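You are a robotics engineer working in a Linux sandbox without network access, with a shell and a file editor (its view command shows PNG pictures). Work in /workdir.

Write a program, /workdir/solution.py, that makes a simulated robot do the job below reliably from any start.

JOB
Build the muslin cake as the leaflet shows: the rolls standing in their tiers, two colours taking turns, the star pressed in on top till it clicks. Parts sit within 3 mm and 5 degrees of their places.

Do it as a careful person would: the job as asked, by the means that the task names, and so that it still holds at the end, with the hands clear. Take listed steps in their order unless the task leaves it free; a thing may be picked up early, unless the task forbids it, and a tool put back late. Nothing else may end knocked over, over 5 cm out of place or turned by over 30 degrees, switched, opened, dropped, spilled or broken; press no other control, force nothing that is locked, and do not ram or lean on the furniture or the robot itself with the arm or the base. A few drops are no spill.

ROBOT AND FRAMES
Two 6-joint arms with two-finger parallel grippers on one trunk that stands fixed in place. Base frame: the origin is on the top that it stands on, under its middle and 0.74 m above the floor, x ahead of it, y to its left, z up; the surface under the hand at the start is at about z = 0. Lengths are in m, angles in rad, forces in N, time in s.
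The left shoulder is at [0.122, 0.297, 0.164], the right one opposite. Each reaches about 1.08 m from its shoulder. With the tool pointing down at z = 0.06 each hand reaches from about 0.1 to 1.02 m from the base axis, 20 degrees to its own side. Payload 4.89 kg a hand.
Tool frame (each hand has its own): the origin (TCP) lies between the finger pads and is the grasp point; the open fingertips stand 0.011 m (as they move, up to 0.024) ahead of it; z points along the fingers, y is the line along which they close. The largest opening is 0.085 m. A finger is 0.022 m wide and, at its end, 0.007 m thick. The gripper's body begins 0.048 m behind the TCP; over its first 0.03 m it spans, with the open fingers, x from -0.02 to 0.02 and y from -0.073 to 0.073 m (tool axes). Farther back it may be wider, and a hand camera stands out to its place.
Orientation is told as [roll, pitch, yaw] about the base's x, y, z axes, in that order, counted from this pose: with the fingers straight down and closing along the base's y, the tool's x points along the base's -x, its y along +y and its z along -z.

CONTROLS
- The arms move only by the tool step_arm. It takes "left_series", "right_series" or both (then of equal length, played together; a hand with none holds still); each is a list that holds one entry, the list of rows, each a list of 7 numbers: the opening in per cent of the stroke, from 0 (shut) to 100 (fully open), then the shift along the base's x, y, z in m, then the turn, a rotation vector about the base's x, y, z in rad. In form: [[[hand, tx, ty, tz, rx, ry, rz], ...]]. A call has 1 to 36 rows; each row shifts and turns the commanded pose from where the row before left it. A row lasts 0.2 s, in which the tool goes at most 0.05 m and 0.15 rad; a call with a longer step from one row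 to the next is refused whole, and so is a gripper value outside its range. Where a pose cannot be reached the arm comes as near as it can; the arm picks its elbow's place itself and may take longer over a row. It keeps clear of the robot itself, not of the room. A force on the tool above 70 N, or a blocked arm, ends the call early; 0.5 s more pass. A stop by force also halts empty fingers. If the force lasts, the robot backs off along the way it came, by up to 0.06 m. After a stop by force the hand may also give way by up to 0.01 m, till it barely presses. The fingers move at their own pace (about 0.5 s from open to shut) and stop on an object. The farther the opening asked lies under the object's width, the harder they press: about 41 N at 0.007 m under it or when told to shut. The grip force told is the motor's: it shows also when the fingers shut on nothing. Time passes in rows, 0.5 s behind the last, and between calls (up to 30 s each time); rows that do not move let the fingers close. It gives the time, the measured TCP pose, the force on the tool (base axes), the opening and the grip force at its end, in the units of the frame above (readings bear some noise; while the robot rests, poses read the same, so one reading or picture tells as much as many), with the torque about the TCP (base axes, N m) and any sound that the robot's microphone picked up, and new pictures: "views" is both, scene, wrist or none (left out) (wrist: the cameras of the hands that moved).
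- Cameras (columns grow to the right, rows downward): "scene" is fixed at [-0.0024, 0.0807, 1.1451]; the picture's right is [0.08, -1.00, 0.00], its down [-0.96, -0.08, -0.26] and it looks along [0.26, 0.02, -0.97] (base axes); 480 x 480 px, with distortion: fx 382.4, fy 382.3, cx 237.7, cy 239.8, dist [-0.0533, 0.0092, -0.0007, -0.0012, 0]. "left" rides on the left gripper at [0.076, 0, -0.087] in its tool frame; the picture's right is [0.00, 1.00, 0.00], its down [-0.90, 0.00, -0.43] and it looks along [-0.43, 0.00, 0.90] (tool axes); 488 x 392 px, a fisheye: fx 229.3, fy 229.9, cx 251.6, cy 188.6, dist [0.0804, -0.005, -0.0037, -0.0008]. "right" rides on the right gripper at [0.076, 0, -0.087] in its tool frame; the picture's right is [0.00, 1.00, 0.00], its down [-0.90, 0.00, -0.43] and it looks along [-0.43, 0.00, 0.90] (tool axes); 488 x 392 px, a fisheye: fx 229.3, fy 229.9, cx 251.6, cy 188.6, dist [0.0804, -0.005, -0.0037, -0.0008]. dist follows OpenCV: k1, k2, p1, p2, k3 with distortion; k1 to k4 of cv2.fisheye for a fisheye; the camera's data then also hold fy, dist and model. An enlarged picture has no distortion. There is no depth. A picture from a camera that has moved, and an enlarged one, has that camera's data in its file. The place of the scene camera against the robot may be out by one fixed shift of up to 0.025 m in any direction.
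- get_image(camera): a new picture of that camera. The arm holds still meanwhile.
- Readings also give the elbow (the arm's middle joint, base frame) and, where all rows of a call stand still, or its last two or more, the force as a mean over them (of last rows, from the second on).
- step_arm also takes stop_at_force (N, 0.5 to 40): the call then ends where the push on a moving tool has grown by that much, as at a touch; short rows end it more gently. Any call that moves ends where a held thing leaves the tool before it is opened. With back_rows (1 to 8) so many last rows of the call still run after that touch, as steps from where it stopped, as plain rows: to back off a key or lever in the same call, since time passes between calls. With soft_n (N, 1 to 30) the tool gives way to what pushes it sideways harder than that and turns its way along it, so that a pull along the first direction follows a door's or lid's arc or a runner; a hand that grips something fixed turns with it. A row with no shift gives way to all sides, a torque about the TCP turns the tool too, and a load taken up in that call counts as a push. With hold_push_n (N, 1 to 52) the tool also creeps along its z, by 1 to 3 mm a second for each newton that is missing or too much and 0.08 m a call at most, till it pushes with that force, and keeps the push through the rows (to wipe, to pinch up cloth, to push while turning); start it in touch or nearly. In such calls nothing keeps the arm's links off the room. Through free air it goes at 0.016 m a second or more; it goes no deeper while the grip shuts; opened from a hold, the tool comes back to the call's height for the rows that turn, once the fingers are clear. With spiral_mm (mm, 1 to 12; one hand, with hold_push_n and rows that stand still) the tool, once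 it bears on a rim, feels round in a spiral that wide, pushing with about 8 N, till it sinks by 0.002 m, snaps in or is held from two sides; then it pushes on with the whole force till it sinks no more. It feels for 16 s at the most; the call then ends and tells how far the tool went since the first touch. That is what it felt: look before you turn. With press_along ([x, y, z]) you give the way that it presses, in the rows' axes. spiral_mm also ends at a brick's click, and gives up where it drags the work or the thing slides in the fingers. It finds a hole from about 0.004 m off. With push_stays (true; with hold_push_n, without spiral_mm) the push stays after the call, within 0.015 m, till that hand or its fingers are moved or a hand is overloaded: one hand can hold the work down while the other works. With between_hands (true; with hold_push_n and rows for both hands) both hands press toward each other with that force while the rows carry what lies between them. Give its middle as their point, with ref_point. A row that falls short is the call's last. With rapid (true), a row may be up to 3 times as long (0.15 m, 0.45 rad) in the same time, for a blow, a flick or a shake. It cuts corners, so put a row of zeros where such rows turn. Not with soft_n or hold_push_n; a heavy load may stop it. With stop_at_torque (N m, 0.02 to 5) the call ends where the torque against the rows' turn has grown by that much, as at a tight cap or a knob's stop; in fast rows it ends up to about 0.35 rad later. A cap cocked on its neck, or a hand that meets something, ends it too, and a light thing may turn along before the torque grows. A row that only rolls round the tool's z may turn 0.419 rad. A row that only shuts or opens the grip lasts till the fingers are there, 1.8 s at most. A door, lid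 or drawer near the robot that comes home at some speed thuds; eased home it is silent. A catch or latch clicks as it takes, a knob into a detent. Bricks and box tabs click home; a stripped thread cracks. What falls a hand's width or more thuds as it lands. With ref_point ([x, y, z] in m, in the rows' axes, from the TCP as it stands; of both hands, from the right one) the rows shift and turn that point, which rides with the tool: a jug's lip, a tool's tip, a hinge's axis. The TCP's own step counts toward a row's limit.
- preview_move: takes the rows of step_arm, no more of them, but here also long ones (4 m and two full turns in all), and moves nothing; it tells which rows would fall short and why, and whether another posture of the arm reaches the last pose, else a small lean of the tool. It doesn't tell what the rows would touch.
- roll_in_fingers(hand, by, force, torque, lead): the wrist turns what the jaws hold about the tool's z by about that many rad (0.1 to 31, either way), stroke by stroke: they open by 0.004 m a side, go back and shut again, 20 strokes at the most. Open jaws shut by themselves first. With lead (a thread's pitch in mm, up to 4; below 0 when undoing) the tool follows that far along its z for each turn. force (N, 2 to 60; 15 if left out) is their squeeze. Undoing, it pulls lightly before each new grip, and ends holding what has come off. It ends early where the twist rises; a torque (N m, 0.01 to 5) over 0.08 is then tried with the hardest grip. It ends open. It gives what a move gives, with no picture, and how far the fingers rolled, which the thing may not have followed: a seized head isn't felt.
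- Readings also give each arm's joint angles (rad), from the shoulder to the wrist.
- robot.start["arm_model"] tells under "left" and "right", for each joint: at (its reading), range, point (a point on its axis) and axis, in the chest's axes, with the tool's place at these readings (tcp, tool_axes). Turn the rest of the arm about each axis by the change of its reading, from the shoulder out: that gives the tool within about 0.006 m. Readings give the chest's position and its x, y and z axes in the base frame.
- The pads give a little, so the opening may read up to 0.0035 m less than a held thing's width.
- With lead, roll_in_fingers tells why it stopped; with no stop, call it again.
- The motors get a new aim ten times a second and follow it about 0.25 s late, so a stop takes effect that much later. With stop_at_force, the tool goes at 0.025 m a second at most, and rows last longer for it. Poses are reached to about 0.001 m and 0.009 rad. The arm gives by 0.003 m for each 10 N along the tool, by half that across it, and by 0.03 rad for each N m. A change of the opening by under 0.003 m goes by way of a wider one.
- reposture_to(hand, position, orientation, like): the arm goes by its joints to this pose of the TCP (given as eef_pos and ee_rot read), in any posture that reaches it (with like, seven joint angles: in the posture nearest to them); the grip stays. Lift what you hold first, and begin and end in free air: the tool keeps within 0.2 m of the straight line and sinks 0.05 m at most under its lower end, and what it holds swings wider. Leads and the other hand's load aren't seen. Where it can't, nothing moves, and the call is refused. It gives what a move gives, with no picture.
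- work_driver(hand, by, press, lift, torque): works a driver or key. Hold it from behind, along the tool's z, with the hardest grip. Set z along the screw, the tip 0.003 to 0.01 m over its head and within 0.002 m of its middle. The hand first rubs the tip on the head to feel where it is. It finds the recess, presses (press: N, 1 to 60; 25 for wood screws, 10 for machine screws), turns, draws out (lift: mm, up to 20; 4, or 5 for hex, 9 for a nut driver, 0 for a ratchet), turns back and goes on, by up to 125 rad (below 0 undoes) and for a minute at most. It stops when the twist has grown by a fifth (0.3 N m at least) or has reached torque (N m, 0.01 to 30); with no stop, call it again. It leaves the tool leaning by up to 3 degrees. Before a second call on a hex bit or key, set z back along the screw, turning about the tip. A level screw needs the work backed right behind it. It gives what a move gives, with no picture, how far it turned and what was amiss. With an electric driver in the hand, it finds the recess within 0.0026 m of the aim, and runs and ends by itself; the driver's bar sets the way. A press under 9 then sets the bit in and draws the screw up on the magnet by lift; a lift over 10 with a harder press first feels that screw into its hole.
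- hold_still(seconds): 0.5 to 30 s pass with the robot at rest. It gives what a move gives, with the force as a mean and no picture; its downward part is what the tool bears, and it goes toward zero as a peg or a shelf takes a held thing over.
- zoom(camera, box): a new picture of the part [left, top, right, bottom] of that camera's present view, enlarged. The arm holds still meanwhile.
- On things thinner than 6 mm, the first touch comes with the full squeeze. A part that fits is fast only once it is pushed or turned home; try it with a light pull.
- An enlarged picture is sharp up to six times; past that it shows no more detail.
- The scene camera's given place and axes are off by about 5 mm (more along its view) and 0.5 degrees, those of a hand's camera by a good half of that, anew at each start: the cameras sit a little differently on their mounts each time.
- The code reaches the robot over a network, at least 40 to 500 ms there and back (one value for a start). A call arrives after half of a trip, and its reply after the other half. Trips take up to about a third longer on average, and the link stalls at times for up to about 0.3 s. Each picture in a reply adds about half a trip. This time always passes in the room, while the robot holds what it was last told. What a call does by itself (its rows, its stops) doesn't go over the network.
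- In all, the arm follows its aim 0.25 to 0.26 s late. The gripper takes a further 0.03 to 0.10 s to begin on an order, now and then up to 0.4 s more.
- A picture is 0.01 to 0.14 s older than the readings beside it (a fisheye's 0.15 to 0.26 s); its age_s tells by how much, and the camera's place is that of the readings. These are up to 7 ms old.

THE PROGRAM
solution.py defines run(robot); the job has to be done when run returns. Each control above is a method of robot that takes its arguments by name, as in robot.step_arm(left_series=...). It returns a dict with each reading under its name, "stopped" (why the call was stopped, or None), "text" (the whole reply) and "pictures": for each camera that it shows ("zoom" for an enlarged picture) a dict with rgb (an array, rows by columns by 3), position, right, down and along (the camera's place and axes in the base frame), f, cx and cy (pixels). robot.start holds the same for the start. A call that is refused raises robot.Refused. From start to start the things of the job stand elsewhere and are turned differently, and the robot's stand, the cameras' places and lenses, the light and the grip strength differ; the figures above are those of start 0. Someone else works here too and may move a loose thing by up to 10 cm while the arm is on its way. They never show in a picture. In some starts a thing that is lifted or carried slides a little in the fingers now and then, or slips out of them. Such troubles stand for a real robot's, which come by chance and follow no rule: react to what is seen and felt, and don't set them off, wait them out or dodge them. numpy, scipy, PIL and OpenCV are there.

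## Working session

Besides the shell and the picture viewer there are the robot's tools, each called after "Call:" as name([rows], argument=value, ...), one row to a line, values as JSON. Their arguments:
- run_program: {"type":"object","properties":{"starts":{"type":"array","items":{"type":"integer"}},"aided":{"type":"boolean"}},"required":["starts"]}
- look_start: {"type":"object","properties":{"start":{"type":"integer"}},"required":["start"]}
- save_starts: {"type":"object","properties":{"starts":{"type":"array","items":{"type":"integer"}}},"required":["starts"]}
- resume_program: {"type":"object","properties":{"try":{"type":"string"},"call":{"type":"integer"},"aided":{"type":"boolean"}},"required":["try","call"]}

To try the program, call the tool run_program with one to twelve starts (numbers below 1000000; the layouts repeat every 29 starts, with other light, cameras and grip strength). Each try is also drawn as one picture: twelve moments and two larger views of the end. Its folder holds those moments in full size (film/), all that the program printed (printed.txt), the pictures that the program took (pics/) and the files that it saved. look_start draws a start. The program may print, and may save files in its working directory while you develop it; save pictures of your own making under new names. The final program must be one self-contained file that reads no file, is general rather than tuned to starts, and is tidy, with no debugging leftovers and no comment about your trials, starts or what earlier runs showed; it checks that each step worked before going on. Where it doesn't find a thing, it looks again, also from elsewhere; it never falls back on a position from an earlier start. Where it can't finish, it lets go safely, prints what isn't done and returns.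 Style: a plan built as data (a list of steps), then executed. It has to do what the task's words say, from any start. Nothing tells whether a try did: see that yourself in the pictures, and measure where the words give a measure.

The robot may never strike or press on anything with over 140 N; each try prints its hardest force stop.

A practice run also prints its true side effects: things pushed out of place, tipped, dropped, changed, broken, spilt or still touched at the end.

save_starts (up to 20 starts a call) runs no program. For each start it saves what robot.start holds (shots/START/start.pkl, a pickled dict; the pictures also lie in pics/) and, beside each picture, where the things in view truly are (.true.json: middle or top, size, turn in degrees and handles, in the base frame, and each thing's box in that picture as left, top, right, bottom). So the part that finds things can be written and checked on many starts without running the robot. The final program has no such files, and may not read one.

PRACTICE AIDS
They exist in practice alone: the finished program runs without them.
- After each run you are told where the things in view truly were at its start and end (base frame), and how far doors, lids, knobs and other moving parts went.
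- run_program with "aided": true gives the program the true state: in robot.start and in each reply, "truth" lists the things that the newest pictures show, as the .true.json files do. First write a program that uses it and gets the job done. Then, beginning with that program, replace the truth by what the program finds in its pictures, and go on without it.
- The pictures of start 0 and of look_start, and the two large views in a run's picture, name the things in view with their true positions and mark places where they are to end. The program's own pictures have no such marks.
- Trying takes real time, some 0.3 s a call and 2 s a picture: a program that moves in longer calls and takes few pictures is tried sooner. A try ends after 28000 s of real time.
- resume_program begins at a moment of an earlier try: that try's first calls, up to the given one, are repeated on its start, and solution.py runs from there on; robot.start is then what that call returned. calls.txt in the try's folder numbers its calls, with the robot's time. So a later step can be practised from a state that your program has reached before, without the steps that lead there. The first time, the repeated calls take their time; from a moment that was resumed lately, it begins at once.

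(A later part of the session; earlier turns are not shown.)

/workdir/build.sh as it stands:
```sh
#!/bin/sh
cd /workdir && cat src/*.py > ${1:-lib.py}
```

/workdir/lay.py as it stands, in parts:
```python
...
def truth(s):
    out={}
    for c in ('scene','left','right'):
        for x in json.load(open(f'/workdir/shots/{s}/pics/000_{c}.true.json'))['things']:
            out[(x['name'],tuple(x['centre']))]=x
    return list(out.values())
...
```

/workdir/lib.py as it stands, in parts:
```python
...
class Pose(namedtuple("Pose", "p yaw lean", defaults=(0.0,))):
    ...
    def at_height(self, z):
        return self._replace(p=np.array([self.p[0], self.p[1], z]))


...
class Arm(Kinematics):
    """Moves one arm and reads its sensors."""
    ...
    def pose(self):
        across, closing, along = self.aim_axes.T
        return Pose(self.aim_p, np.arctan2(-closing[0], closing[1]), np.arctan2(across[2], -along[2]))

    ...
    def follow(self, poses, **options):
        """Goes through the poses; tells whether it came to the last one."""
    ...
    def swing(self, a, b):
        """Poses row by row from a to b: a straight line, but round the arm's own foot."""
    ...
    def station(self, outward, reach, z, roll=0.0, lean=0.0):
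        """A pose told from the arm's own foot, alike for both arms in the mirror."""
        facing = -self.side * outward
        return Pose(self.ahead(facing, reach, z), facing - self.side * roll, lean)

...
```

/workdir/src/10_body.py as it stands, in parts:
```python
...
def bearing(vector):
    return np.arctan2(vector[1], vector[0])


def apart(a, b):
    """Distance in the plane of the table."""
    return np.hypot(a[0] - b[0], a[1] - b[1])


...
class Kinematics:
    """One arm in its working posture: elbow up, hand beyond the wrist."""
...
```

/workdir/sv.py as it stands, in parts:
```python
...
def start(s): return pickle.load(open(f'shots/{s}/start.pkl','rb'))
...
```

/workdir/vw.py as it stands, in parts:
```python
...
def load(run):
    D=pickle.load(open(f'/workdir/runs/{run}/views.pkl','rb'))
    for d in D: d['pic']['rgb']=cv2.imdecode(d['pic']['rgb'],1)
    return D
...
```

```bash
cd /workdir && cat src/80_builder.py src/90_plan.py
```

```text
# -------------------------------------------------------------- the handwork

FINGER_ROOM, LET_GO, SQUEEZE = 0.014, 0.005, 0.008
HOVER = 0.03
OFF_CENTRE, LAST_GRIP = 0.004, 0.012
GOOD_SLACK = 0.012

# How a part is to be held (its axis so far off the pads' middle, the fingertips so deep) and where it goes.
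Seat = namedtuple("Seat", "foot yaw offset depth")
Move = namedtuple("Move", "merit arm parking grip seat")


def grip_width(shape):
    return {Roll: lambda: 2 * shape.radius, Tray: lambda: 2 * shape.post, Star: lambda: shape.thickness}[type(shape)]()


def grip_top(shape):
    """Height of the upper end of what the fingers close on."""
    return shape.post_top if isinstance(shape, Tray) else shape.height


def hand_on(thing, yaw, lean, offset, depth):
    """The pose in which the hand holds a part."""
    pad = min(depth / 2, 0.011)
    pose = pose_with([offset, 0, fingertip(grip_width(thing.shape)) - pad],
                     thing.along(grip_top(thing.shape) - depth + pad), yaw, lean)
    hand = carried(hand_balls(grip_width(thing.shape)), pose)
    return pose.shifted(UP * max(0.0, 0.004 - (hand[:, 2] - hand[:, 3]).min()))


def upright_pose(load, foot, yaw):
    """The pose in which the part in the hand stands upright with its foot there."""
    return pose_with(load.foot, foot, yaw, np.arctan2(load.axis[0], -load.axis[2]))


class Builder:
    """Carries out the steps of the plan."""

    def __init__(self, robot):
        self.robot = robot
        self.room = Room(robot)
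        self.lookout = Lookout(self.room)
        self.phase = 0.0

    @property
    def tray(self):
        return [part for part in self.room.cake if isinstance(part.shape, Tray)][-1]

    @property
    def ring(self):
        """The rolls that stand in the uppermost tray."""
        return self.room.cake[self.room.cake.index(self.tray) + 1:]

    # ---- where things go

    def slot(self, tier, index):
        """The bearing of a place in a tier's ring, and the foot of a roll in it."""
        step = 2 * np.pi / tier.count
        snug = 0.0004 / tier.ring * ((tier.count - 2) / 2 - index) * (index < tier.count - 1)
        angle = self.phase + index * step + snug
        return angle, self.tray.along(tier.tray.floor) + tier.ring * heading(angle)

    def seats(self, step):
        """The ways to put a step's part in its place."""
        shape, tray = step.shape, self.tray
        if isinstance(shape, Tray):
            return [Seat(tray.along(tray.shape.post_top), yaw, 0.0, 0.024) for yaw in np.arange(8) * np.pi / 4]
        if shape is STAR:
            return [Seat(tray.along(NARROW.post_top - STAR.peg), self.phase + side * np.pi / 2, 0.0, 0.038)
                    for side in (1, -1)]
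        angle, foot = self.slot(step.tier, step.index)
        if step.index == step.tier.count - 1:
            return [Seat(foot + (LAST_GRIP + 0.002) * UP, angle + turned, 0.0, LAST_GRIP) for turned in (0, np.pi)]
        return [Seat(foot, angle + np.radians(27) + turned, side * OFF_CENTRE, shape.grip_depth)
                for turned, side in ((0, 1), (np.pi, -1))]

    def approach(self, load, seat):
        """The poses from which the hand looks at the cake and from which it lowers the part into its seat."""
        over = max(part.top[2] for part in self.room.cake)
        final = upright_pose(load, seat.foot, seat.yaw)
        entry = final.shifted((over + 0.006 - seat.foot[2]) * UP)
        ahead = 0.012 if isinstance(load.shape, Roll) else -0.004
        camera = self.tray.foot - ahead * heading(seat.yaw)
        viewing = pose_with(CAMERA, camera, seat.yaw, final.lean).at_height(entry.p[2] + 0.03)
        return viewing, entry, final

    # ---- choosing how

    def seat_slack(self, clearance, thing, seat):
        """The room that an arm has for putting a part in its seat."""
        standing = replace(thing, foot=seat.foot, axis=UP)
        pose = hand_on(standing, seat.yaw, 0.0, seat.offset, seat.depth)
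        viewing, entry, final = self.approach(standing.seen_from(pose.p, pose.axes), seat)
        opening = grip_width(thing.shape) + LET_GO
        return min(clearance(viewing, opening), clearance(entry, opening, NARROW_BERTH),
                   clearance(final, opening, -GOOD_SLACK))

    @staticmethod
    def grip_slack(clearance, thing, pose):
        opening = grip_width(thing.shape) + FINGER_ROOM
        slack = clearance(pose, opening, NARROW_BERTH)
        for back in (0.03, 0.065) * bool(slack > -0.005):
            slack = min(slack, clearance(pose.backed(back), opening, NARROW_BERTH))
        return slack

    def grips(self, thing, offset, depth, leans):
        """Poses in which a part could be taken and then stood upright."""
        if thing.shape is STAR and thing.upright:
            return [hand_on(thing, thing.yaw + turned, lean, offset, depth) for turned in (0, np.pi) for lean in leans]
        if thing.upright:
            return [hand_on(thing, yaw, lean, offset, depth) for yaw in np.arange(24) * np.pi / 12 for lean in leans]
        ends = [thing, replace(thing, foot=thing.top, axis=-thing.axis)]
        return [hand_on(end, bearing(end.axis * lean), lean, 0.0, depth)
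                for end in ends for lean in (1.0, 0.8, -0.55, -0.75)]

    def direct_moves(self, thing, step, source=None):
        """Ways to take a part straight from above and put it into the cake, the best first."""
        room, moves = self.room, []
        for number in range(len(PARKINGS) * thing.upright):
            for arm in room.arms:
                parking = room.parkings(arm)[number]
                clearance, grips = Clearance(room, arm, parking, source or thing), {}
                for seat in self.seats(step):
                    slack = self.seat_slack(clearance, thing, seat)
                    if slack > 0 and seat.offset not in grips:
                        grips[seat.offset] = [(self.grip_slack(clearance, thing, pose), pose)
                                              for pose in self.grips(thing, seat.offset, seat.depth, [0.0])]
                    for room_to_grip, pose in grips[seat.offset] if slack > 0 else []:
                        effort = (0.001 * abs(wrap(pose.yaw - seat.yaw)) + 0.0005 * abs(wrap(pose.yaw - arm.pose.yaw))
                                  + 0.004 * (arm is not self.lookout.arm) + 0.001 * (seat.offset < 0))
                        if room_to_grip > 0:
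                            moves.append(Move(min(slack, room_to_grip, GOOD_SLACK) - effort, arm, parking, pose, seat))
            if any(move.merit > 0.002 for move in moves):
                break
        return sorted(moves, key=lambda move: -move.merit)

    def relay_moves(self, thing, step):
        """Ways to take a part somehow and stand it where it can be taken straight from above."""
        room, moves = self.room, []
        depth = self.seats(step)[0].depth if not isinstance(thing.shape, Roll) else thing.shape.grip_depth
        poses = self.grips(thing, 0.0, depth, (0.0, 0.25, -0.25, 0.5, -0.5, 0.75, -0.7, 1.0))
        for number in range(len(PARKINGS)):
            for arm in room.arms:
                parking = room.parkings(arm)[number]
                clearance = Clearance(room, arm, parking, thing)
                slacks = [(self.grip_slack(clearance, thing, pose), pose) for pose in poses]
                moves += [Move(min(slack, 0.02) - 0.012 * abs(pose.lean), arm, parking, pose, None)
                          for slack, pose in slacks if slack > -0.002]
            if any(move.merit > 0.002 for move in moves):
                break
        return sorted(moves, key=lambda move: -move.merit)

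    def choose(self, step):
        """A part for this step and the move to make with it."""
        room = self.room
        things = [thing for thing in room.loose if (thing.shape, thing.colour) == (step.shape, step.colour)]
        things.sort(key=lambda thing: apart(thing.foot, self.tray.foot))
        for planner in (self.direct_moves, self.relay_moves):
            for thing in things:
                for move in planner(thing, step)[:30:3]:
                    room.make_way(move.arm, move.parking)
                    way = next(room.ways(move.arm, self.hover(thing, move.grip)), None)
                    if way and move.arm.allowed(way[::2] + straight(way[-1], move.grip, 0.01)):
                        return thing, move
        raise Setback(f"no {step.colour} {step.shape.name} is in sight and reach")

    # ---- taking and setting down

    @staticmethod
    def hover(thing, grip):
        """The pose on the way to a grip in which the fingertips are a little short of the part."""
        shape, along = thing.shape, grip.axes[:, 2]
        nearest = min((end - grip.p) @ along for end in (thing.foot, thing.top))
        nearest -= shape.radius * np.linalg.norm(np.cross(thing.axis, along)) * isinstance(shape, Roll)
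        return grip.backed(fingertip(0.01) - nearest + HOVER)

    def measure(self, arm, thing, reach):
        """The part as the hand's camera shows it from where it is."""
        shape = thing.shape
        if isinstance(shape, Tray):
            view = self.room.zoom(arm, thing.along(shape.rim_top), shape.rim_out + reach + 0.004, thing)
            return fit_tray(view, thing, reach)
        if shape is STAR:
            return fit_star([self.room.zoom(arm, thing.along(STAR.middle), 0.045, thing)], thing) and thing
        if not thing.upright:
            return thing
        return fit_roll(self.room.zoom(arm, thing.top, shape.radius + reach + 0.002, thing), thing, reach)

    def take(self, thing, move):
        room, arm, shape = self.room, move.arm, thing.shape
        self.lookout.arm = arm
        arm.opening = round(grip_width(shape) + FINGER_ROOM, 4)
        room.travel(arm, self.hover(thing, move.grip))
        found = self.measure(arm, thing, 0.012)
        if not found:
            raise Setback(f"the {thing} is not where it was", thing.middle)
        grip = move.grip.shifted(found.foot - thing.foot)
        thing.foot = found.foot
        near = self.hover(thing, grip).backed(0.004 - HOVER)
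        arm.go(near, 0.02)
        grip = grip.shifted(arm.settle(near, np.zeros(3), 0.0006))
        if not arm.feel(grip):
            raise Setback(f"the fingers touched something on their way down to the {thing}", thing.middle)
        arm.set_opening(grip_width(shape) - SQUEEZE)
        if abs(arm.width - grip_width(shape) + 0.001) > 0.003:
            raise Setback(f"the fingers did not close on the {thing}", thing.middle)
        room.loose.remove(thing)
        if not thing.upright and thing.axis @ arm.axes[:, 2] > 0:
            thing = replace(thing, foot=thing.top, axis=-thing.axis)
        load = thing.seen_from(arm.p, arm.axes)
        arm.load = replace(load, foot=load.foot * [1, 0, 1], axis=load.axis * [1, 0, 1] / np.hypot(*load.axis[::2]))
        if not arm.go(arm.pose.shifted(0.012 * UP), 0.01) or not arm.go(self.hover(thing, grip).shifted(0.012 * UP), 0.02):
            raise Setback(f"the {thing} could not be lifted")

    def release(self, arm):
        """Opens the fingers a little and draws them back. Gives the part as it was left."""
        thing, arm.load = arm.held, None
        arm.set_opening(grip_width(thing.shape) + LET_GO)
        clear = self.hover(thing, arm.pose)
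        arm.feel(clear.backed(0.004 - HOVER))
        arm.go(clear, 0.02)
        return thing

    def set_down(self, arm, step=None):
        """Stands the part in the hand on a free spot, if a step is given one that suits it."""
        room, clearance = self.room, Clearance(self.room, arm)
        opening = grip_width(arm.load.shape) + LET_GO
        for spot in room.free_spots(arm.held):
            standing = replace(arm.load, foot=spot, axis=UP)
            poses = [upright_pose(arm.load, spot, yaw) for yaw in arm.pose.yaw + np.arange(12) * np.pi / 6]
            poses = [pose for pose in poses if clearance(pose, opening, 0.01) > 0.005
                     and clearance(self.hover(standing, pose), opening) > 0.005]
            poses.sort(key=lambda pose: abs(wrap(pose.yaw - arm.pose.yaw)))
            for pose in poses[:3]:
                standing.yaw = pose.yaw
                if next(room.ways(arm, pose.shifted(0.03 * UP)), None) and (not step or self.direct_moves(standing, step)):
                    room.travel(arm, pose.shifted(0.03 * UP))
                    arm.feel(pose.shifted(-0.008 * UP))
                    self.release(arm)
                    room.loose.append(standing)
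                    return
        raise Setback(f"there is no free spot for the {arm.load}")

    # ---- the cake

    def sight_cake(self, arm):
        """Measures the uppermost tray anew and shifts the whole cake with it."""
        tray = self.tray
        view = self.room.zoom(arm, tray.along(tray.shape.post_top), tray.shape.rim_out + 0.008, tray)
        found = fit_tray(view, tray, 0.008)
        if not found:
            raise Setback("the cake is not where it was", tray.foot)
        shift = found.foot - tray.foot
        for part in self.room.cake:
            part.foot = part.foot + shift
        return view

    def bring(self, step):
        """Fetches the step's part and holds it over the cake. Gives the arm and the part's seat."""
        thing, move = self.choose(step)
        if move.seat is None:
            self.take(thing, move)
            self.set_down(move.arm, step)
            thing, move = self.choose(step)
        if move.seat is None:
            raise Setback(f"the {thing} cannot be brought to the cake")
        arm, number = move.arm, [seat.yaw for seat in self.seats(step)].index(move.seat.yaw)
        self.take(thing, move)
        self.room.travel(arm, self.approach(arm.load, move.seat)[0])
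        self.sight_cake(arm)
        self.check_grip(arm)
        return arm, self.seats(step)[number]

    def check_grip(self, arm):
        held = arm.held
        if isinstance(held.shape, Roll):
            found = fit_roll(self.room.zoom(arm, held.top, held.shape.radius + 0.008, arm.load), held, 0.006)
        elif isinstance(held.shape, Tray):
            view = self.room.zoom(arm, held.along(held.shape.rim_top), held.shape.rim_out + 0.006, arm.load)
            found = fit_tray(view, held, 0.005, loose=True)
        else:
            self.room.zoom(arm, held.along(STAR.middle), 0.045, arm.load)
            found = held
        if not found:
            raise Setback(f"the {held} has shifted in the fingers")
        arm.load = found.seen_from(arm.p, arm.axes)

    def lower(self, arm, pose):
        """Feels its way to a pose and sets the foot of the part in the hand right."""
        if not arm.feel(pose):
            raise Setback(f"the {arm.load} touched the cake too early")
        return arm.settle(pose, arm.load.foot)

    # ---- the steps

    def find_parts(self, step):
        room = self.room
        self.lookout.survey()
        room.cake = [thing for thing in room.loose if thing.shape is BOARD]
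        room.loose = [thing for thing in room.loose if thing.shape is not BOARD]
        if not room.cake:
            raise Setback("the board is not in sight")

    def stand_roll(self, step):
        arm, seat = self.bring(step)
        _, entry, final = self.approach(arm.load, seat)
        angle, foot = self.slot(step.tier, step.index)
        aside = 0.0025 * heading(angle) + 0.0015 * heading(angle + np.pi / 2) * (0 < step.index < step.tier.count - 1)
        over_rim = final.shifted((self.tray.along(step.tier.tray.rim_top)[2] + 0.003 - seat.foot[2]) * UP)
        arm.go(entry.shifted(aside), 0.025)
        correction = arm.settle(entry.shifted(aside), arm.load.foot, 0.0007)
        if not arm.feel(over_rim.shifted(aside + correction + 0.004 * UP)):
            raise Setback(f"the {arm.load} touched the cake too early")
        arm.feel(over_rim.shifted(correction))
        correction = arm.settle(over_rim, arm.load.foot)
        last = step.index == step.tier.count - 1
        arm.feel(final.shifted(correction - 0.002 * UP * (not last)))
        if arm.held.foot[2] > seat.foot[2] + 0.004:
            raise Setback(f"the {arm.load} did not go down into its place")
        roll = replace(self.release(arm), foot=foot, axis=UP)
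        self.room.cake.append(roll)
        found = self.measure(arm, roll, 0.006)
        if not found:
            raise Setback(f"the {roll} does not stand in its place")
        roll.foot = found.foot

    def stack_tier(self, step):
        arm, seat = self.bring(step)
        _, entry, final = self.approach(arm.load, seat)
        arm.go(entry, 0.025)
        correction = arm.settle(entry, arm.load.foot, 0.0003)
        arm.feel(final.shifted(correction - 0.002 * UP))
        if arm.held.foot[2] > seat.foot[2] + 0.003:
            arm.follow([arm.pose] * 3, hold_push_n=8, spiral_mm=4)
            arm.aim_p, arm.aim_axes = arm.p, arm.axes
            arm.feel(arm.pose.at_height(final.p[2] - 0.002))
        if arm.held.foot[2] > seat.foot[2] + 0.003:
            raise Setback(f"the {arm.load} did not go down over the peg")
        tier = replace(self.release(arm), foot=seat.foot, axis=UP)
        self.room.cake.append(tier)
        if not self.measure(arm, tier, 0.004):
            raise Setback(f"the {tier} does not sit on the post")

    def press_star(self, step):
        arm, seat = self.bring(step)
        _, entry, final = self.approach(arm.load, seat)
        arm.go(entry, 0.025)
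        correction = arm.settle(entry, arm.load.foot, 0.0003)
        arm.feel(final.shifted(correction - 0.002 * UP))
        if arm.held.foot[2] > seat.foot[2] + STAR.peg - 0.002:
            arm.follow([arm.pose] * 3, hold_push_n=8, spiral_mm=4)
            arm.aim_p, arm.aim_axes = arm.p, arm.axes
        for force in (8, 14, 20, 28):
            arm.go(arm.pose.shifted(-0.008 * UP), 0.001, stop_at_force=force)
        star = replace(self.release(arm), foot=seat.foot, axis=UP, yaw=seat.yaw)
        self.room.cake.append(star)

    def clear_hands(self, step):
        for arm in self.room.arms:
            self.room.travel(arm, arm.station(*PARKINGS[0]))

    # ---- setbacks

    def recover(self, setback):
        room = self.room
        for arm in room.arms:
            if arm.p[2] < 0.3:
                if not arm.load:
                    arm.set_opening(max(arm.opening, arm.width + LET_GO))
                arm.feel(arm.pose.backed(0.06))
            if arm.load:
                self.set_down(arm)
        if setback.place is not None:
            self.lookout.look_round(setback.place)
        if len(room.loose) + len(room.cake) < sum(count for _, _, count in KIT):
            self.lookout.survey()

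    def attempt(self, step):
        """Does a step, with a few more tries if it meets setbacks. Tells whether it is done."""
        setback = None
        for _ in range(TRIES):
            try:
                if setback:
                    self.recover(setback)
                step.action(self, step)
                return True
            except Setback as trouble:
                print(f"{step.words}: {trouble}")
                setback = trouble
        return False


# ------------------------------------------------------------------ the plan

TRIES = 3

Tier = namedtuple("Tier", "tray roll ring count colours")
Step = namedtuple("Step", "words action shape colour tier index", defaults=(None,) * 4)

TIERS = [Tier(BOARD, MUSLIN, 0.0454, 6, ("blue", "white")),
         Tier(WIDE, CLOTH, 0.0344, 6, ("yellow", "green")),
         Tier(NARROW, SOCK, 0.0245, 5, ("pink",))]


def make_plan():
    plan = [Step("find the board and the parts", Builder.find_parts)]
    for tier in TIERS:
        if tier.tray is not BOARD:
            plan.append(Step(f"put the {tier.tray.name} on the peg", Builder.stack_tier, tier.tray, "wood"))
        for index, colour in zip(range(tier.count), itertools.cycle(tier.colours)):
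            plan.append(Step(f"stand {tier.roll.name} {index + 1} ({colour}) in the {tier.tray.name}",
                             Builder.stand_roll, tier.roll, colour, tier, index))
    return plan + [Step("press the star in", Builder.press_star, STAR, "gold"),
                   Step("take the hands clear", Builder.clear_hands)]


def run(robot):
    builder, plan = Builder(robot), make_plan()
    for number, step in enumerate(plan):
        if not builder.attempt(step):
            print("Not done: " + "; ".join(left.words for left in plan[number:]))
            return
    print("The cake is built.")
```

```bash
cd /workdir && ls runs runs/009_start2 && head -c 2500 runs/009_start2/log.txt && cat sv.py lay.py vw.py mont.py && python3 -c "
import pickle
s=pickle.load(open('shots/2/start.pkl','rb'))
print(s['arm_model']['left']); print(s['left_eef_pos'], s['left_joint angles'], s['left_elbow'])
"
```

```text
runs:
002_start0
003_start2
004_start4
005_start4
006_start4
007_start0
007_start1
007_start8
008_start0
008_start10
008_start12
008_start14
008_start16
008_start18
008_start19
009_start2

runs/009_start2:
calls.txt
film
film.png
log.txt
pics
printed.txt
solution.py
views.pkl
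== find the board and the parts clock 0.0 0.0 cpu 0 wall 0
    mv 2 l 25 P([185.8, 703.7, 500.0],1.60,0.00) err [0.2, 0.6, 0.9] [0, -3, -3] F [-0.9, 0.1, -0.2] w 85.4  {'the left upper arm leant on something, up to 6 N': ''} 
    mv 4 r 24 P([185.8, -703.9, 500.0],-1.60,0.00) err [1.4, -0.5, -0.3] [-2, -3, -1] F [-0.9, -0.1, -0.2] w 85.4   
    mv 7 l 18 P([122.3, 742.5, 330.0],0.30,0.35) err [0.2, 1.6, 0.0] [0, -1, 2] F [-0.5, 0.3, 0.3] w 85.4   
    pic 8 left wide
    mv 11 l 7 P([122.3, 742.5, 330.0],0.30,-0.30) err [-0.3, 0.4, 0.1] [-1, 0, -1] F [-0.3, 0.2, 0.0] w 85.4   
    pic 12 left wide
    mv 15 l 9 P([366.1, 837.4, 330.0],-0.30,-0.30) err [1.0, -0.1, -1.1] [-2, 2, -1] F [0.4, 0.2, -0.1] w 85.4   
    pic 16 left wide
    mv 19 l 15 P([366.1, 837.4, 330.0],1.20,0.70) err [-0.1, 0.0, -0.3] [0, 0, 1] F [-0.8, 0.0, -0.7] w 85.4   
    pic 20 left wide
    mv 23 l 14 P([442.9, 768.2, 330.0],2.50,-0.30) err [0.7, -1.1, -0.2] [-3, 0, -3] F [0.4, 1.2, 0.0] w 85.4   
    pic 24 left wide
    mv 27 l 10 P([480.6, 452.2, 330.0],1.90,-0.30) err [0.9, -1.8, 2.8] [3, -1, 2] F [-0.8, 0.2, 0.3] w 85.4   
    pic 28 left wide
    mv 31 l 14 P([416.1, 425.0, 330.0],0.40,0.35) err [0.5, -0.3, 0.7] [-5, -1, -2] F [0.5, -0.3, 0.5] w 85.4   
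    pic 32 left wide
    mv 35 l 17 P([425.4, 209.1, 330.0],-1.70,0.70) err [0.8, -0.2, 0.4] [1, 4, -6] F [-0.5, 0.3, 0.3] w 85.4   
    pic 36 left wide
    mv 39 l 9 P([376.2, 140.7, 330.0],-1.90,-0.30) err [1.5, -0.3, 2.3] [2, -2, -1] F [0.2, 0.3, 0.6] w 85.4   
    pic 40 left wide
    mv 43 l 9 P([109.3, 95.1, 330.0],-1.00,-0.30) err [3.9, -0.6, 0.3] [-2, -1, 0] F [1.3, -0.2, -0.1] w 85.4   
    pic 44 left wide
    mv 47 l 7 P([116.3, -94.7, 330.3],-1.20,-0.30) err [-3.3, -0.4, 0.1] [7, 1, 0] F [0.0, 0.1, 0.4] w 85.4   
    pic 48 left wide
    mv 50 l 33 P([185.8, 703.7, 500.0],1.60,0.00) err [-3.2, 1.2, -1.6] [-4, -3, 1] F [0.1, 1.3, -0.7] w 85.4   
    mv 53 r 18 P([122.3, -742.7, 330.0],-0.30,0.35) err [1.9, -0.3, -1.4] [-3, 2, 1] F [-0.6, 0.2, -0.8] w 85.4   
    pic 54 right wide
    mv 57 r 7 P([122.3, -742.7, 330.0],-0.30,-0.30) err [0.3, -0.2, -0.3] [-3, -3, -3] F [0.4, 0.1, 0.9] w 85.4   
    pic 58 right wide
    mv 61 r 9 P([366.1, -837.6, 330.0],0.30,-0.30) err [1.0, 2.2, -1.1] [4, 4, -1] F [-1.2, -0.2, 0.0] w 85.4   
    pic 62 right wide
    mv 65 r 15 P([366.1, -837.6, 330.0],-1.20,0.70) err [-1.2, -0.0, 0.3] [1, -1, -5] F [0.0, 0.5, 0.0] w 85.4   
    pic 66 right wide
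    mv 69 r 14 P([442.9, -768.4, 330import glob,pickle,sys; sys.path.insert(0,'/workdir')
from lib import *
from lay import truth
def surveys():
    o={}
    for f in sorted(glob.glob('runs/00[78]_start*/survey.pkl')): o[int(f.split('start')[1].split('/')[0])]=f
    return dict(sorted(o.items()))
def start(s): return pickle.load(open(f'shots/{s}/start.pkl','rb'))
def views(s,f=None):
    D=pickle.load(open(f or surveys()[s],'rb')); S=start(s) if s<20 else start(0); K={n:Kinematics(S,n) for n in('left','right')}; V=[]
    for d in D:
        B=[MAST]+[k.column for k in K.values()]
        for n,k in K.items():
            p=Pose(*d['poses'][n]); B+=[*(k.links(p) or []),carried(hand_balls(STROKE),p)]
        V.append(View(d['pic'],robot=np.vstack(B)))
    for n in K:
        mine=[v for v,d in zip(V,D) if d['arm']==n]; t=table_tint(mine)
        for v in mine: v.tint=t
    return V
def mosaic(sc,z=0.03):
    G=np.stack([sc.x,sc.y,0*sc.x+z],-1); T=0;W=1e-9
    for v in sc.views:
        uv=v.pixels(G).astype(np.float32); d=np.linalg.norm(G-v.centre,axis=-1); w=((cv2.remap(v.depth,uv,None,cv2.INTER_NEAREST)>d)*(.4/d)**10)[...,None]
        T=T+w*cv2.remap(v.rgb,uv,None,cv2.INTER_LINEAR)/v.tint; W=W+w
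    return np.clip(T/W,0,255).astype(np.uint8)
import json,pickle,numpy as np,cv2
def truth(s):
    out={}
    for c in ('scene','left','right'):
        for x in json.load(open(f'/workdir/shots/{s}/pics/000_{c}.true.json'))['things']:
            out[(x['name'],tuple(x['centre']))]=x
    return list(out.values())
if __name__=='__main__':
    S=190
    M=np.full((4*230,5*400,3),255,np.uint8)
    names={}
    for s in range(20):
        d=pickle.load(open(f'shots/{s}/start.pkl','rb'))
        T=truth(s)
        ox,oy=(s%5)*400+230,(s//5)*230+190
        P=lambda p:(int(ox-p[1]*S),int(oy-p[0]*S))
        cv2.putText(M,str(s),(ox-220,oy-160),0,0.7,(0,0,0),2)
        B={}
        for a in('left','right'):
            b=d['arm_model'][a]['point'][0];B[a]=np.array(b[:2]);cv2.circle(M,P(b),int(.075*S),(0,0,0),1)
            cv2.drawMarker(M,P(d[a+'_eef_pos']),(0,0,255),0,8)
        cv2.circle(M,P((0,0)),8,(0,0,0),-1)
        mind=[];gap=[]
        for x in T:
            names.setdefault(x['name'],x['size'])
            col={'rolled muslin':(255,100,0),'rolled face cloth':(0,160,0),'rolled sock':(200,0,255)}.get(x['name'],(0,100,160))
            cv2.circle(M,P(x['centre']),int(x['size'][0]/2*S),col,-1)
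            if x['tilt']>2: print('TILT',s,x)
            c=np.array(x['centre'][:2])
            mind.append(min(np.linalg.norm(c-B[a]) for a in B))
            for y in T:
                if y is not x and 'roll' in x['name']: gap.append(np.linalg.norm(c-y['centre'][:2])-x['size'][0]/2-y['size'][0]/2)
        print(s,len(T),B['left'],B['right'],'closest to base',np.round(sorted(mind)[:3],3),'gap',np.round(sorted(gap)[:4],3),'pole',round(min(np.linalg.norm(x['centre'][:2]) for x in T if 'roll' in x['name']),3))
    print(names)
    cv2.imwrite('pics/lay.png',M)
import pickle,sys,numpy as np,cv2
def load(run):
    D=pickle.load(open(f'/workdir/runs/{run}/views.pkl','rb'))
    for d in D: d['pic']['rgb']=cv2.imdecode(d['pic']['rgb'],1)
    return D
if __name__=='__main__':
    D={d['call']:d for d in load(sys.argv[1])}; ims=[]
    for c in sys.argv[3:]:
        im=D[int(c)]['pic']['rgb'][:,:,::-1].copy(); im=cv2.copyMakeBorder(im,0,488-im.shape[0],0,0,0); cv2.putText(im,c,(5,25),0,.8,(0,0,255),2); ims.append(im)
    n=min(4,len(ims)); ims+=[ims[0]*0]*(-len(ims)%n); o=np.vstack([np.hstack(ims[i:i+n]) for i in range(0,len(ims),n)]); s=float(sys.argv[2])
    cv2.imwrite('/workdir/pics/a.png',cv2.resize(o,None,fx=s,fy=s,interpolation=cv2.INTER_AREA))
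import sys
from PIL import Image
def mont(files,out,cols=2,scale=1.0):
    ims=[Image.open(f).convert('RGB') for f in files]
    ims=[i.resize((int(i.width*scale),int(i.height*scale)),Image.LANCZOS) if scale!=1 else i for i in ims]
    w=max(i.width for i in ims);h=max(i.height for i in ims)
    rows=(len(ims)+cols-1)//cols
    M=Image.new('RGB',(w*cols,h*rows))
    for k,i in enumerate(ims): M.paste(i,((k%cols)*w,(k//cols)*h))
    M.save(out)
if __name__=='__main__':
    mont(sys.argv[4:],sys.argv[1],int(sys.argv[2]),float(sys.argv[3]))
{'at': [0.18221, 0.0178, 0.0, 1.65684, 1.67482, 1.57062, 0.18204], 'range': [[-2.96706, 2.96706], [-1.65806, 1.95477], [0.0, 0.0], [0.03491, 2.86234], [-1.15192, 4.76475], [-2.96706, 2.96706], [-3.05433, 3.05433]], 'point': [[0.06, 0.42, 0.0], [0.035, 0.2843, 0.0], [0.035, 0.2843, 0.0], [0.0662, 0.4117, 0.425], [0.4496, 0.3411, 0.3843], [0.4266, 0.2162, 0.3843], [0.5249, 0.1981, 0.2843]], 'axis': [[0.0, 0.0, -1.0], [0.1812, 0.9834, 0.0], [0.0, 0.0, 0.0], [0.1812, 0.9834, 0.0], [-0.1812, -0.9834, 0.0], [0.9834, -0.1812, 0.0], [0.0, 0.0001, 1.0]], 'slides': [False, False, False, False, False, False, False], 'tcp': [0.5249, 0.1981, 0.1423], 'tool_axes': [[-1.0, 0.0002, 0.0], [0.0002, 1.0, -0.0001], [0.0, -0.0001, -1.0]]}
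[0.5249, 0.1979, 0.3061] [0.182, 0.017, 0.0, 1.656, 1.676, 1.571, 0.182] [0.0672, 0.4112, 0.5911]
```

```bash
cd /workdir
ls runs/009_start2/film runs/009_start2/pics | head -30; cat runs/009_start2/printed.txt | tail -30; python3 lay.py
```

```text
runs/009_start2/film:
00_0s.png
01_19s.png
02_35s.png
03_46s.png
04_66s.png
05_85s.png
06_106s.png
07_127s.png
08_176s.png
09_198s.png
10_236s.png
11_297s.png

runs/009_start2/pics:
000_left.json
000_left.png
000_right.json
000_right.png
000_scene.json
000_scene.png
011_left.json
011_left.png
015_left.json
015_left.png
020_left.json
020_left.png
025_left.json
025_left.png
030_left.json
most recent call last):
  File "solution.py", line 1667, in run
    try: _run(Counting(robot))
         ~~~~^^^^^^^^^^^^^^^^^
  File "solution.py", line 1603, in run
    if not builder.attempt(step):
           ~~~~~~~~~~~~~~~^^^^^^
  File "solution.py", line 1640, in attempt
    if step.shape is None: log('loose',*[show(t) for t in self.room.loose+self.room.cake],sep='\n   '); log('leaflets',self.room.leaflets,len(self.room.clutter))
                           ~~~^^^^^^^^^^^^^^^^^^^^^^^^^^^^^^^^^^^^^^^^^^^^^^^^^^^^^^^^^^^^^^^^^^^^^^^^
TypeError: log() got an unexpected keyword argument 'sep'

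0 16 [0.06 0.42] [ 0.06 -0.42] closest to base [0.112 0.179 0.283] gap [0.028 0.028 0.044 0.044] pole 0.161
1 16 [0.06 0.42] [ 0.06 -0.42] closest to base [0.163 0.179 0.219] gap [0.038 0.038 0.038 0.041] pole 0.227
2 16 [0.06 0.42] [ 0.06 -0.42] closest to base [0.242 0.243 0.243] gap [0.031 0.04  0.041 0.041] pole 0.172
3 16 [0.06 0.42] [ 0.06 -0.42] closest to base [0.153 0.215 0.242] gap [0.038 0.043 0.044 0.044] pole 0.229
4 16 [0.06 0.42] [ 0.06 -0.42] closest to base [0.177 0.194 0.213] gap [0.044 0.047 0.047 0.056] pole 0.13
5 16 [0.06 0.42] [ 0.06 -0.42] closest to base [0.168 0.213 0.222] gap [0.02  0.02  0.024 0.024] pole 0.155
6 16 [0.06 0.42] [ 0.06 -0.42] closest to base [0.194 0.211 0.301] gap [0.046 0.046 0.05  0.05 ] pole 0.127
7 16 [0.06 0.42] [ 0.06 -0.42] closest to base [0.129 0.152 0.175] gap [0.037 0.037 0.041 0.041] pole 0.2
TILT 8 {'name': 'rolled face cloth', 'centre': [0.216, -0.412, 0.016], 'size': [0.033, 0.033, 0.058], 'yaw': 107.0, 'tilt': 90, 'foot_top_z': [-0.007, 0.039], 'box': [109, -83, 153, -49]}
8 16 [0.06 0.42] [ 0.06 -0.42] closest to base [0.156 0.173 0.222] gap [0.031 0.031 0.047 0.047] pole 0.187
9 16 [0.06 0.42] [ 0.06 -0.42] closest to base [0.149 0.195 0.241] gap [0.047 0.047 0.048 0.05 ] pole 0.122
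10 16 [0.06 0.42] [ 0.06 -0.42] closest to base [0.114 0.161 0.301] gap [0.031 0.031 0.032 0.032] pole 0.292
11 16 [0.06 0.42] [ 0.06 -0.42] closest to base [0.185 0.282 0.288] gap [0.032 0.033 0.049 0.051] pole 0.116
12 16 [0.06 0.42] [ 0.06 -0.42] closest to base [0.173 0.229 0.231] gap [0.031 0.031 0.041 0.041] pole 0.178
13 16 [0.06 0.42] [ 0.06 -0.42] closest to base [0.131 0.17  0.198] gap [0.04  0.04  0.045 0.048] pole 0.231
14 16 [0.06 0.42] [ 0.06 -0.42] closest to base [0.145 0.186 0.238] gap [0.028 0.036 0.041 0.046] pole 0.192
15 16 [0.06 0.42] [ 0.06 -0.42] closest to base [0.126 0.183 0.191] gap [0.026 0.026 0.03  0.054] pole 0.207
16 16 [0.06 0.42] [ 0.06 -0.42] closest to base [0.148 0.23  0.258] gap [0.041 0.041 0.064 0.064] pole 0.091
17 16 [0.06 0.42] [ 0.06 -0.42] closest to base [0.159 0.17  0.198] gap [0.034 0.034 0.038 0.038] pole 0.131
18 16 [0.06 0.42] [ 0.06 -0.42] closest to base [0.178 0.2   0.251] gap [0.022 0.022 0.03  0.031] pole 0.261
19 16 [0.06 0.42] [ 0.06 -0.42] closest to base [0.143 0.176 0.21 ] gap [0.004 0.004 0.037 0.037] pole 0.159
{'cake board': [0.192, 0.192, 0.118], 'rolled muslin': [0.044, 0.044, 0.075], 'wide cake tier': [0.111, 0.111, 0.08], 'rolled face cloth': [0.033, 0.033, 0.058], 'narrow cake tier': [0.084, 0.084, 0.05], 'rolled sock': [0.027, 0.027, 0.044]}
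```

View /workdir/runs/009_start2/film.png

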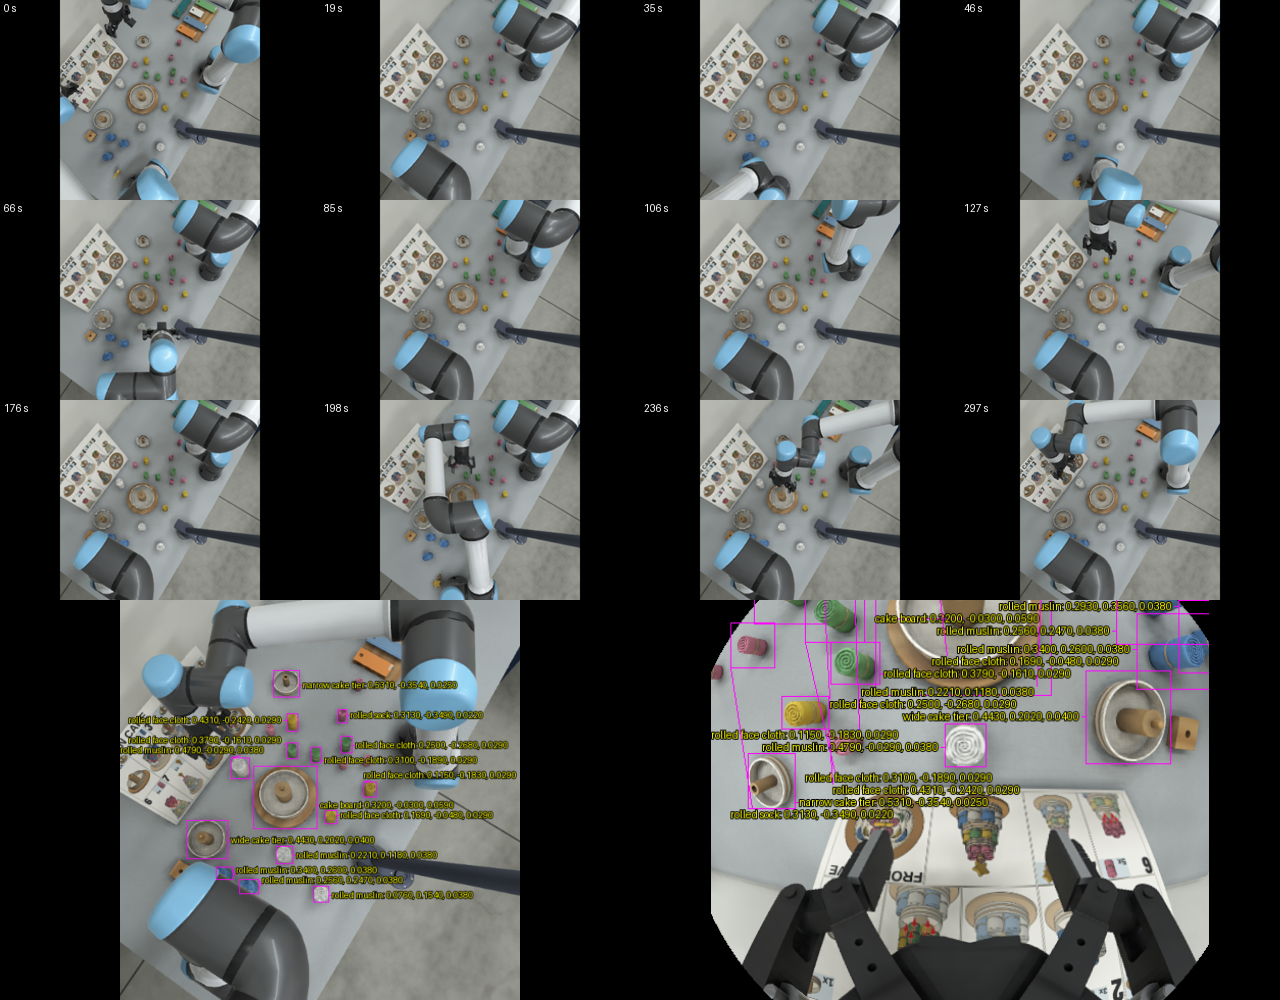

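```bash
cd /workdir && cat > t_a.py <<'E'
from sv import *
S=start(2)
P=S['pictures']
ims=[]
for n in ('scene',):
    im=P[n]['rgb'][:,:,::-1]
    ims.append(cv2.resize(im[350:480,80:240],None,fx=4,fy=4,interpolation=cv2.INTER_CUBIC))
im=cv2.imread('runs/009_start2/film/03_46s.png'); print(im.shape)
s=im.shape[0]/480
ims.append(cv2.resize(im[int(350*s):int(480*s),int(80*s):int(240*s)],ims[0].shape[1::-1],interpolation=cv2.INTER_CUBIC))
cv2.imwrite('pics/a.png',np.hstack(ims))
print({k:v for k,v in P['scene'].items() if k!='rgb'})
E
python3 t_a.py; sed -n 1,12p runs/009_start2/calls.txt | cut -c1-300
```

```text
(400, 640, 3)
{'position': array([0.0891, 0.1564, 1.0988]), 'right': array([-0.8399, -0.5427,  0.    ]), 'down': array([-0.5282,  0.8174, -0.23  ]), 'along': array([ 0.1248, -0.1932, -0.9732]), 'f': 436.9, 'cx': 237.7, 'cy': 239.8, 'fy': 436.8, 'dist': array([-0.0533,  0.0092, -0.0007, -0.0012,  0.    ]), 'model': 'radial', 'age_s': 0.084}
1 0.6 s preview_move
2 6.8 s step_arm
3 7.3 s preview_move
4 13.2 s step_arm
5 13.8 s preview_move
6 14.4 s preview_move
7 19.0 s step_arm
8 19.6 s get_image
9 20.3 s preview_move
10 20.8 s preview_move
11 23.3 s step_arm
12 23.7 s get_image
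```

View /workdir/pics/a.png

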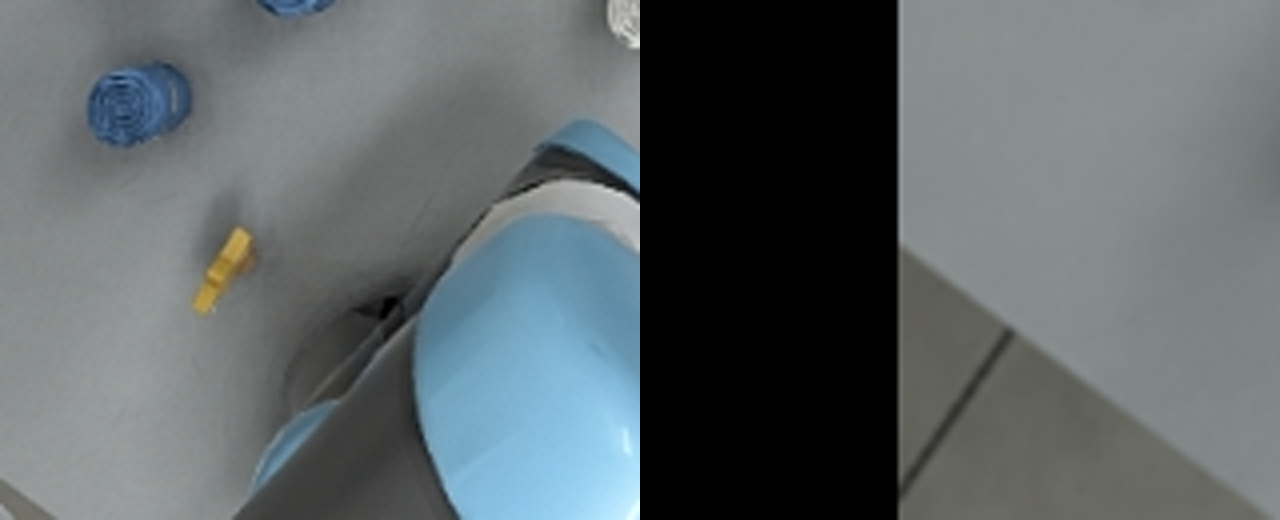

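```bash
cd /workdir && cat > t_a.py <<'E'
from sv import *
S=start(2)
c=S['pictures']['scene']
def ray(u,v,z):
    p=cv2.undistortPoints(np.array([[[u,v]]],float),np.array([[c['f'],0,c['cx']],[0,c['fy'],c['cy']],[0,0,1]]),c['dist'])[0,0]
    d=c['along']+p[0]*c['right']+p[1]*c['down']; return c['position']+d*(z-c['position'][2])/d[2]
print(ray(136.2,417.5,.054), 'muslin',ray(80+125/4,350+108/4,.075))
print([ (t['name'],t['centre']) for t in truth(2) if 'muslin' in t['name']])
E
python3 t_a.py; grep -c leant runs/009_start2/log.txt; grep leant runs/*/printed.txt runs/*/log.txt | cut -c1-200 | head; python3 - <<'E'
import cv2,numpy as np
ims=[]
for f in ['00_0s','02_35s','03_46s','08_176s']:
    im=cv2.imread(f'/workdir/runs/009_start2/film/{f}.png'); ims.append(cv2.resize(im[280:400,190:330],None,fx=2.5,fy=2.5,interpolation=cv2.INTER_CUBIC))
cv2.imwrite('/workdir/pics/a.png',np.hstack(ims))
E
```

```text
[0.19133742 0.42128777 0.054     ] muslin [0.28722209 0.37610421 0.075     ]
[('rolled muslin', [0.293, 0.356, 0.038]), ('rolled muslin', [0.076, 0.154, 0.038]), ('rolled muslin', [0.34, 0.26, 0.038]), ('rolled muslin', [0.221, 0.118, 0.038]), ('rolled muslin', [0.256, 0.247, 0.038]), ('rolled muslin', [0.479, -0.029, 0.038])]
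1
runs/009_start2/log.txt:    mv 2 l 25 P([185.8, 703.7, 500.0],1.60,0.00) err [0.2, 0.6, 0.9] [0, -3, -3] F [-0.9, 0.1, -0.2] w 85.4  {'the left upper arm leant on something, up to 6 N': ''} 
```

View /workdir/pics/a.png

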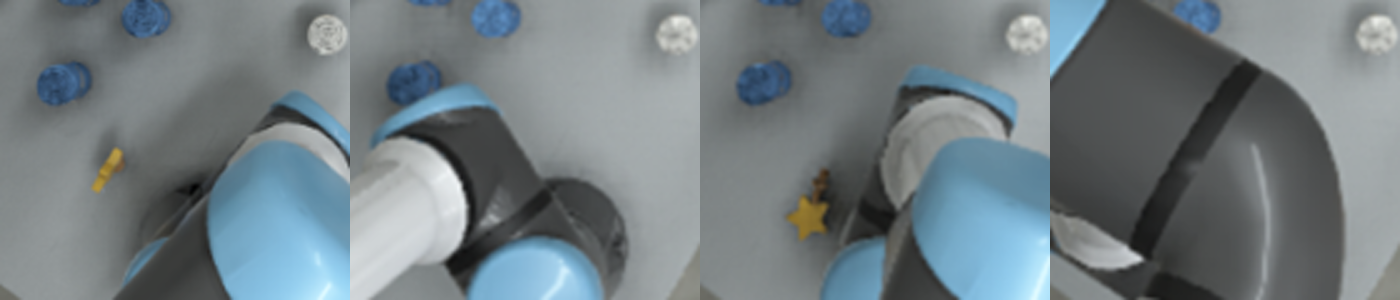

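```bash
cd /workdir && cat > t_a.py <<'E'
from sv import *
for s in range(20):
    S=start(s); o=[]
    for n in('left','right'):
        K=Kinematics(S,n)
        for t in truth(s):
            d=apart(t['centre'],K.base)
            if d-t['size'][0]/2<.2 and t['size'][2]>.05: o.append(f"{n[0]}:{t['name'].split()[-1]}{int(t['size'][2]*1e3)} r{d:.3f} b{bearing(np.array(t['centre'])-K.base):.2f}")
    print(s,'q0',S['left_joint angles'][:2],S['right_joint angles'][:2],o)
E
python3 t_a.py; cat explib.py | head -60
```

```text
0 q0 [-0.466, -0.213] [0.007, 0.255] ['l:muslin75 r0.112 b-0.36', 'r:cloth58 r0.179 b0.55']
1 q0 [-1.543, 0.019] [0.606, 0.251] ['l:muslin75 r0.179 b1.58', 'l:cloth58 r0.163 b-0.93']
2 q0 [0.182, 0.017] [0.178, 0.009] []
3 q0 [-0.208, -0.593] [0.501, 0.367] ['l:muslin75 r0.153 b-0.35']
4 q0 [0.6, 0.25] [-0.394, -0.333] ['l:muslin75 r0.177 b-0.10', 'r:cloth58 r0.194 b1.68', 'r:cloth58 r0.213 b0.85']
5 q0 [0.435, 0.295] [-0.15, 0.021] ['l:muslin75 r0.168 b-0.37', 'l:muslin75 r0.222 b-0.65', 'r:cloth58 r0.213 b0.54']
6 q0 [-0.335, -0.182] [0.581, 0.23] ['l:muslin75 r0.193 b-1.12', 'l:muslin75 r0.211 b-0.15']
7 q0 [0.288, 0.274] [-0.159, 0.103] ['l:muslin75 r0.175 b-1.19', 'l:muslin75 r0.185 b-0.67', 'r:cloth58 r0.129 b0.32', 'r:cloth58 r0.152 b-0.15']
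8 q0 [0.059, -0.103] [0.133, 0.147] ['l:muslin75 r0.173 b-0.47', 'r:cloth58 r0.156 b0.05']
9 q0 [-0.501, -0.815] [0.681, 0.339] ['l:board118 r0.269 b-0.12', 'l:muslin75 r0.149 b-0.72', 'l:muslin75 r0.195 b0.95']
10 q0 [-0.098, 0.185] [0.007, 0.255] ['l:muslin75 r0.161 b-0.79', 'l:muslin75 r0.114 b-0.34']
11 q0 [0.22, 0.052] [0.066, 0.021] ['r:cloth58 r0.185 b1.42']
12 q0 [0.407, 0.012] [-0.194, -0.236] ['r:cloth58 r0.173 b0.37']
13 q0 [-0.485, -0.304] [0.578, 0.223] ['l:muslin75 r0.132 b0.08', 'l:muslin75 r0.170 b-0.48', 'l:muslin75 r0.203 b-0.90', 'r:cloth58 r0.198 b0.73']
14 q0 [0.278, 0.115] [-0.248, 0.201] ['l:muslin75 r0.145 b-0.71', 'r:cloth58 r0.186 b-0.24']
15 q0 [0.33, 0.175] [-0.169, -0.07] ['l:muslin75 r0.209 b-1.56', 'r:cloth58 r0.191 b1.23', 'r:cloth58 r0.183 b0.32', 'r:cloth58 r0.126 b0.40']
16 q0 [0.737, 0.159] [-0.592, -0.197] ['r:board118 r0.258 b1.10', 'r:cloth58 r0.148 b0.16']
17 q0 [0.038, 0.134] [-0.093, 0.115] ['r:cloth58 r0.170 b1.68', 'r:cloth58 r0.159 b-0.03']
18 q0 [-1.269, 0.138] [0.634, 0.288] ['l:cloth58 r0.200 b-1.25']
19 q0 [-0.293, -0.133] [0.421, 0.274] ['l:muslin75 r0.143 b-0.10', 'l:muslin75 r0.210 b-1.56', 'l:muslin75 r0.176 b0.11']
import numpy as np, pickle
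from scipy.spatial.transform import Rotation as Rot
R0=np.diag([-1.,1,-1])
def pose(r,a): return np.array(r[a+'_eef_pos']),Rot.from_euler('xyz',r[a+'_ee_rot']).as_matrix()@R0
def ori(yaw,tilt=0): return Rot.from_euler('z',yaw).as_matrix()@Rot.from_euler('y',tilt).as_matrix()@R0
class X:
    def __init__(s,robot): s.r=robot; s.last=robot.start; s.g={'left':100,'right':100}
    def rows(s,a,p,R,step=.04,g=None,n=None):
        p0,Ra=pose(s.last,a); d=np.array(p)-p0; w=Rot.from_matrix(R@Ra.T).as_rotvec()
        if g is not None: s.g[a]=g
        n=n or int(max(1,np.ceil(np.linalg.norm(d)/step),np.ceil(np.linalg.norm(w)/.14)))
        return [[s.g[a],*(d/n),*(w/n)]]*n
    def go(s,a,p,R,step=.04,g=None,quiet=False,**k):
        rows=[[float(v) for v in r] for r in s.rows(a,p,R,step,g)]
        for i in range(0,len(rows),36):
            s.last=s.r.step_arm(**{a+'_series':[rows[i:i+36]]},**k)
        p1,R1=pose(s.last,a)
        if not quiet: print('go',a,np.round(p,4),'err mm',np.round((p1-p)*1e3,1),'rot',np.round(Rot.from_matrix(R1@R.T).as_rotvec(),3),'F',s.last[a+'_force'],'w',s.last[a+'_width'],s.last[a+'_grip_force'],'t',s.last['clock'],s.last['stopped'])
        return s.last
    def grip(s,a,g):
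        s.g[a]=g; s.last=s.r.step_arm(**{a+'_series':[[[g,0,0,0,0,0,0]]]})
        print('grip',a,g,s.last[a+'_width'],s.last[a+'_grip_force'],s.last[a+'_force'],s.last['clock']); return s.last
def proj(c,P):
    P=np.atleast_2d(P)-c['position']; x,y,z=P@c['right'],P@c['down'],P@c['along']
    if c.get('model')=='fisheye':
        r=np.hypot(x,y)+1e-12; t=np.arctan2(r,z); k=c['dist']; td=t*(1+k[0]*t**2+k[1]*t**4+k[2]*t**6+k[3]*t**8)
        return np.c_[c['cx']+c['f']*td*x/r,c['cy']+c['fy']*td*y/r]
    return np.c_[c['cx']+c['f']*x/z,c['cy']+c['f']*y/z]
```

```bash
cd /workdir && ./build.sh && cat lib.py > solution.py && cat >> solution.py <<'E'

def run(robot):
    arm=Arm(robot,'left')
    def mv(p):
        out=[]
        way=arm.swing(arm.pose,p)
        for i in range(0,len(way),36):
            arm.follow(way[i:i+36]); r=arm.reply
            out+=[k for k in r if 'lean' in k or 'touch' in k]
        return out
    mv(arm.pose.at_height(.4))
    for reach,z in [(.75,.3),(.62,.35),(.5,.35),(.42,.4),(.35,.4),(.3,.45),(.28,.5),(.2,.5)]:
        w=mv(arm.station(0.2,reach if reach<.5 else .45,z)) 
        w+=mv(arm.station(0.55,reach,z)) if reach<.5 else mv(arm.station(0.8,.45,z))+mv(arm.station(0.8,reach,z))
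        res=[]
        for o in (1.0,1.2,1.4,1.6,1.8,2.1):
            res+=[(o,k[-12:]) for k in mv(arm.station(o,reach,z))]
        print(reach,z,'lift',arm.reply['left_joint angles'][1],w,res)
        res=[]
        for o in (1.6,1.2,0.8): res+=mv(arm.station(o,reach,z))
        if reach>=.5: mv(arm.station(.8,.45,z))
        if res: print('  back',res)
E
```

```text
(no output)
```

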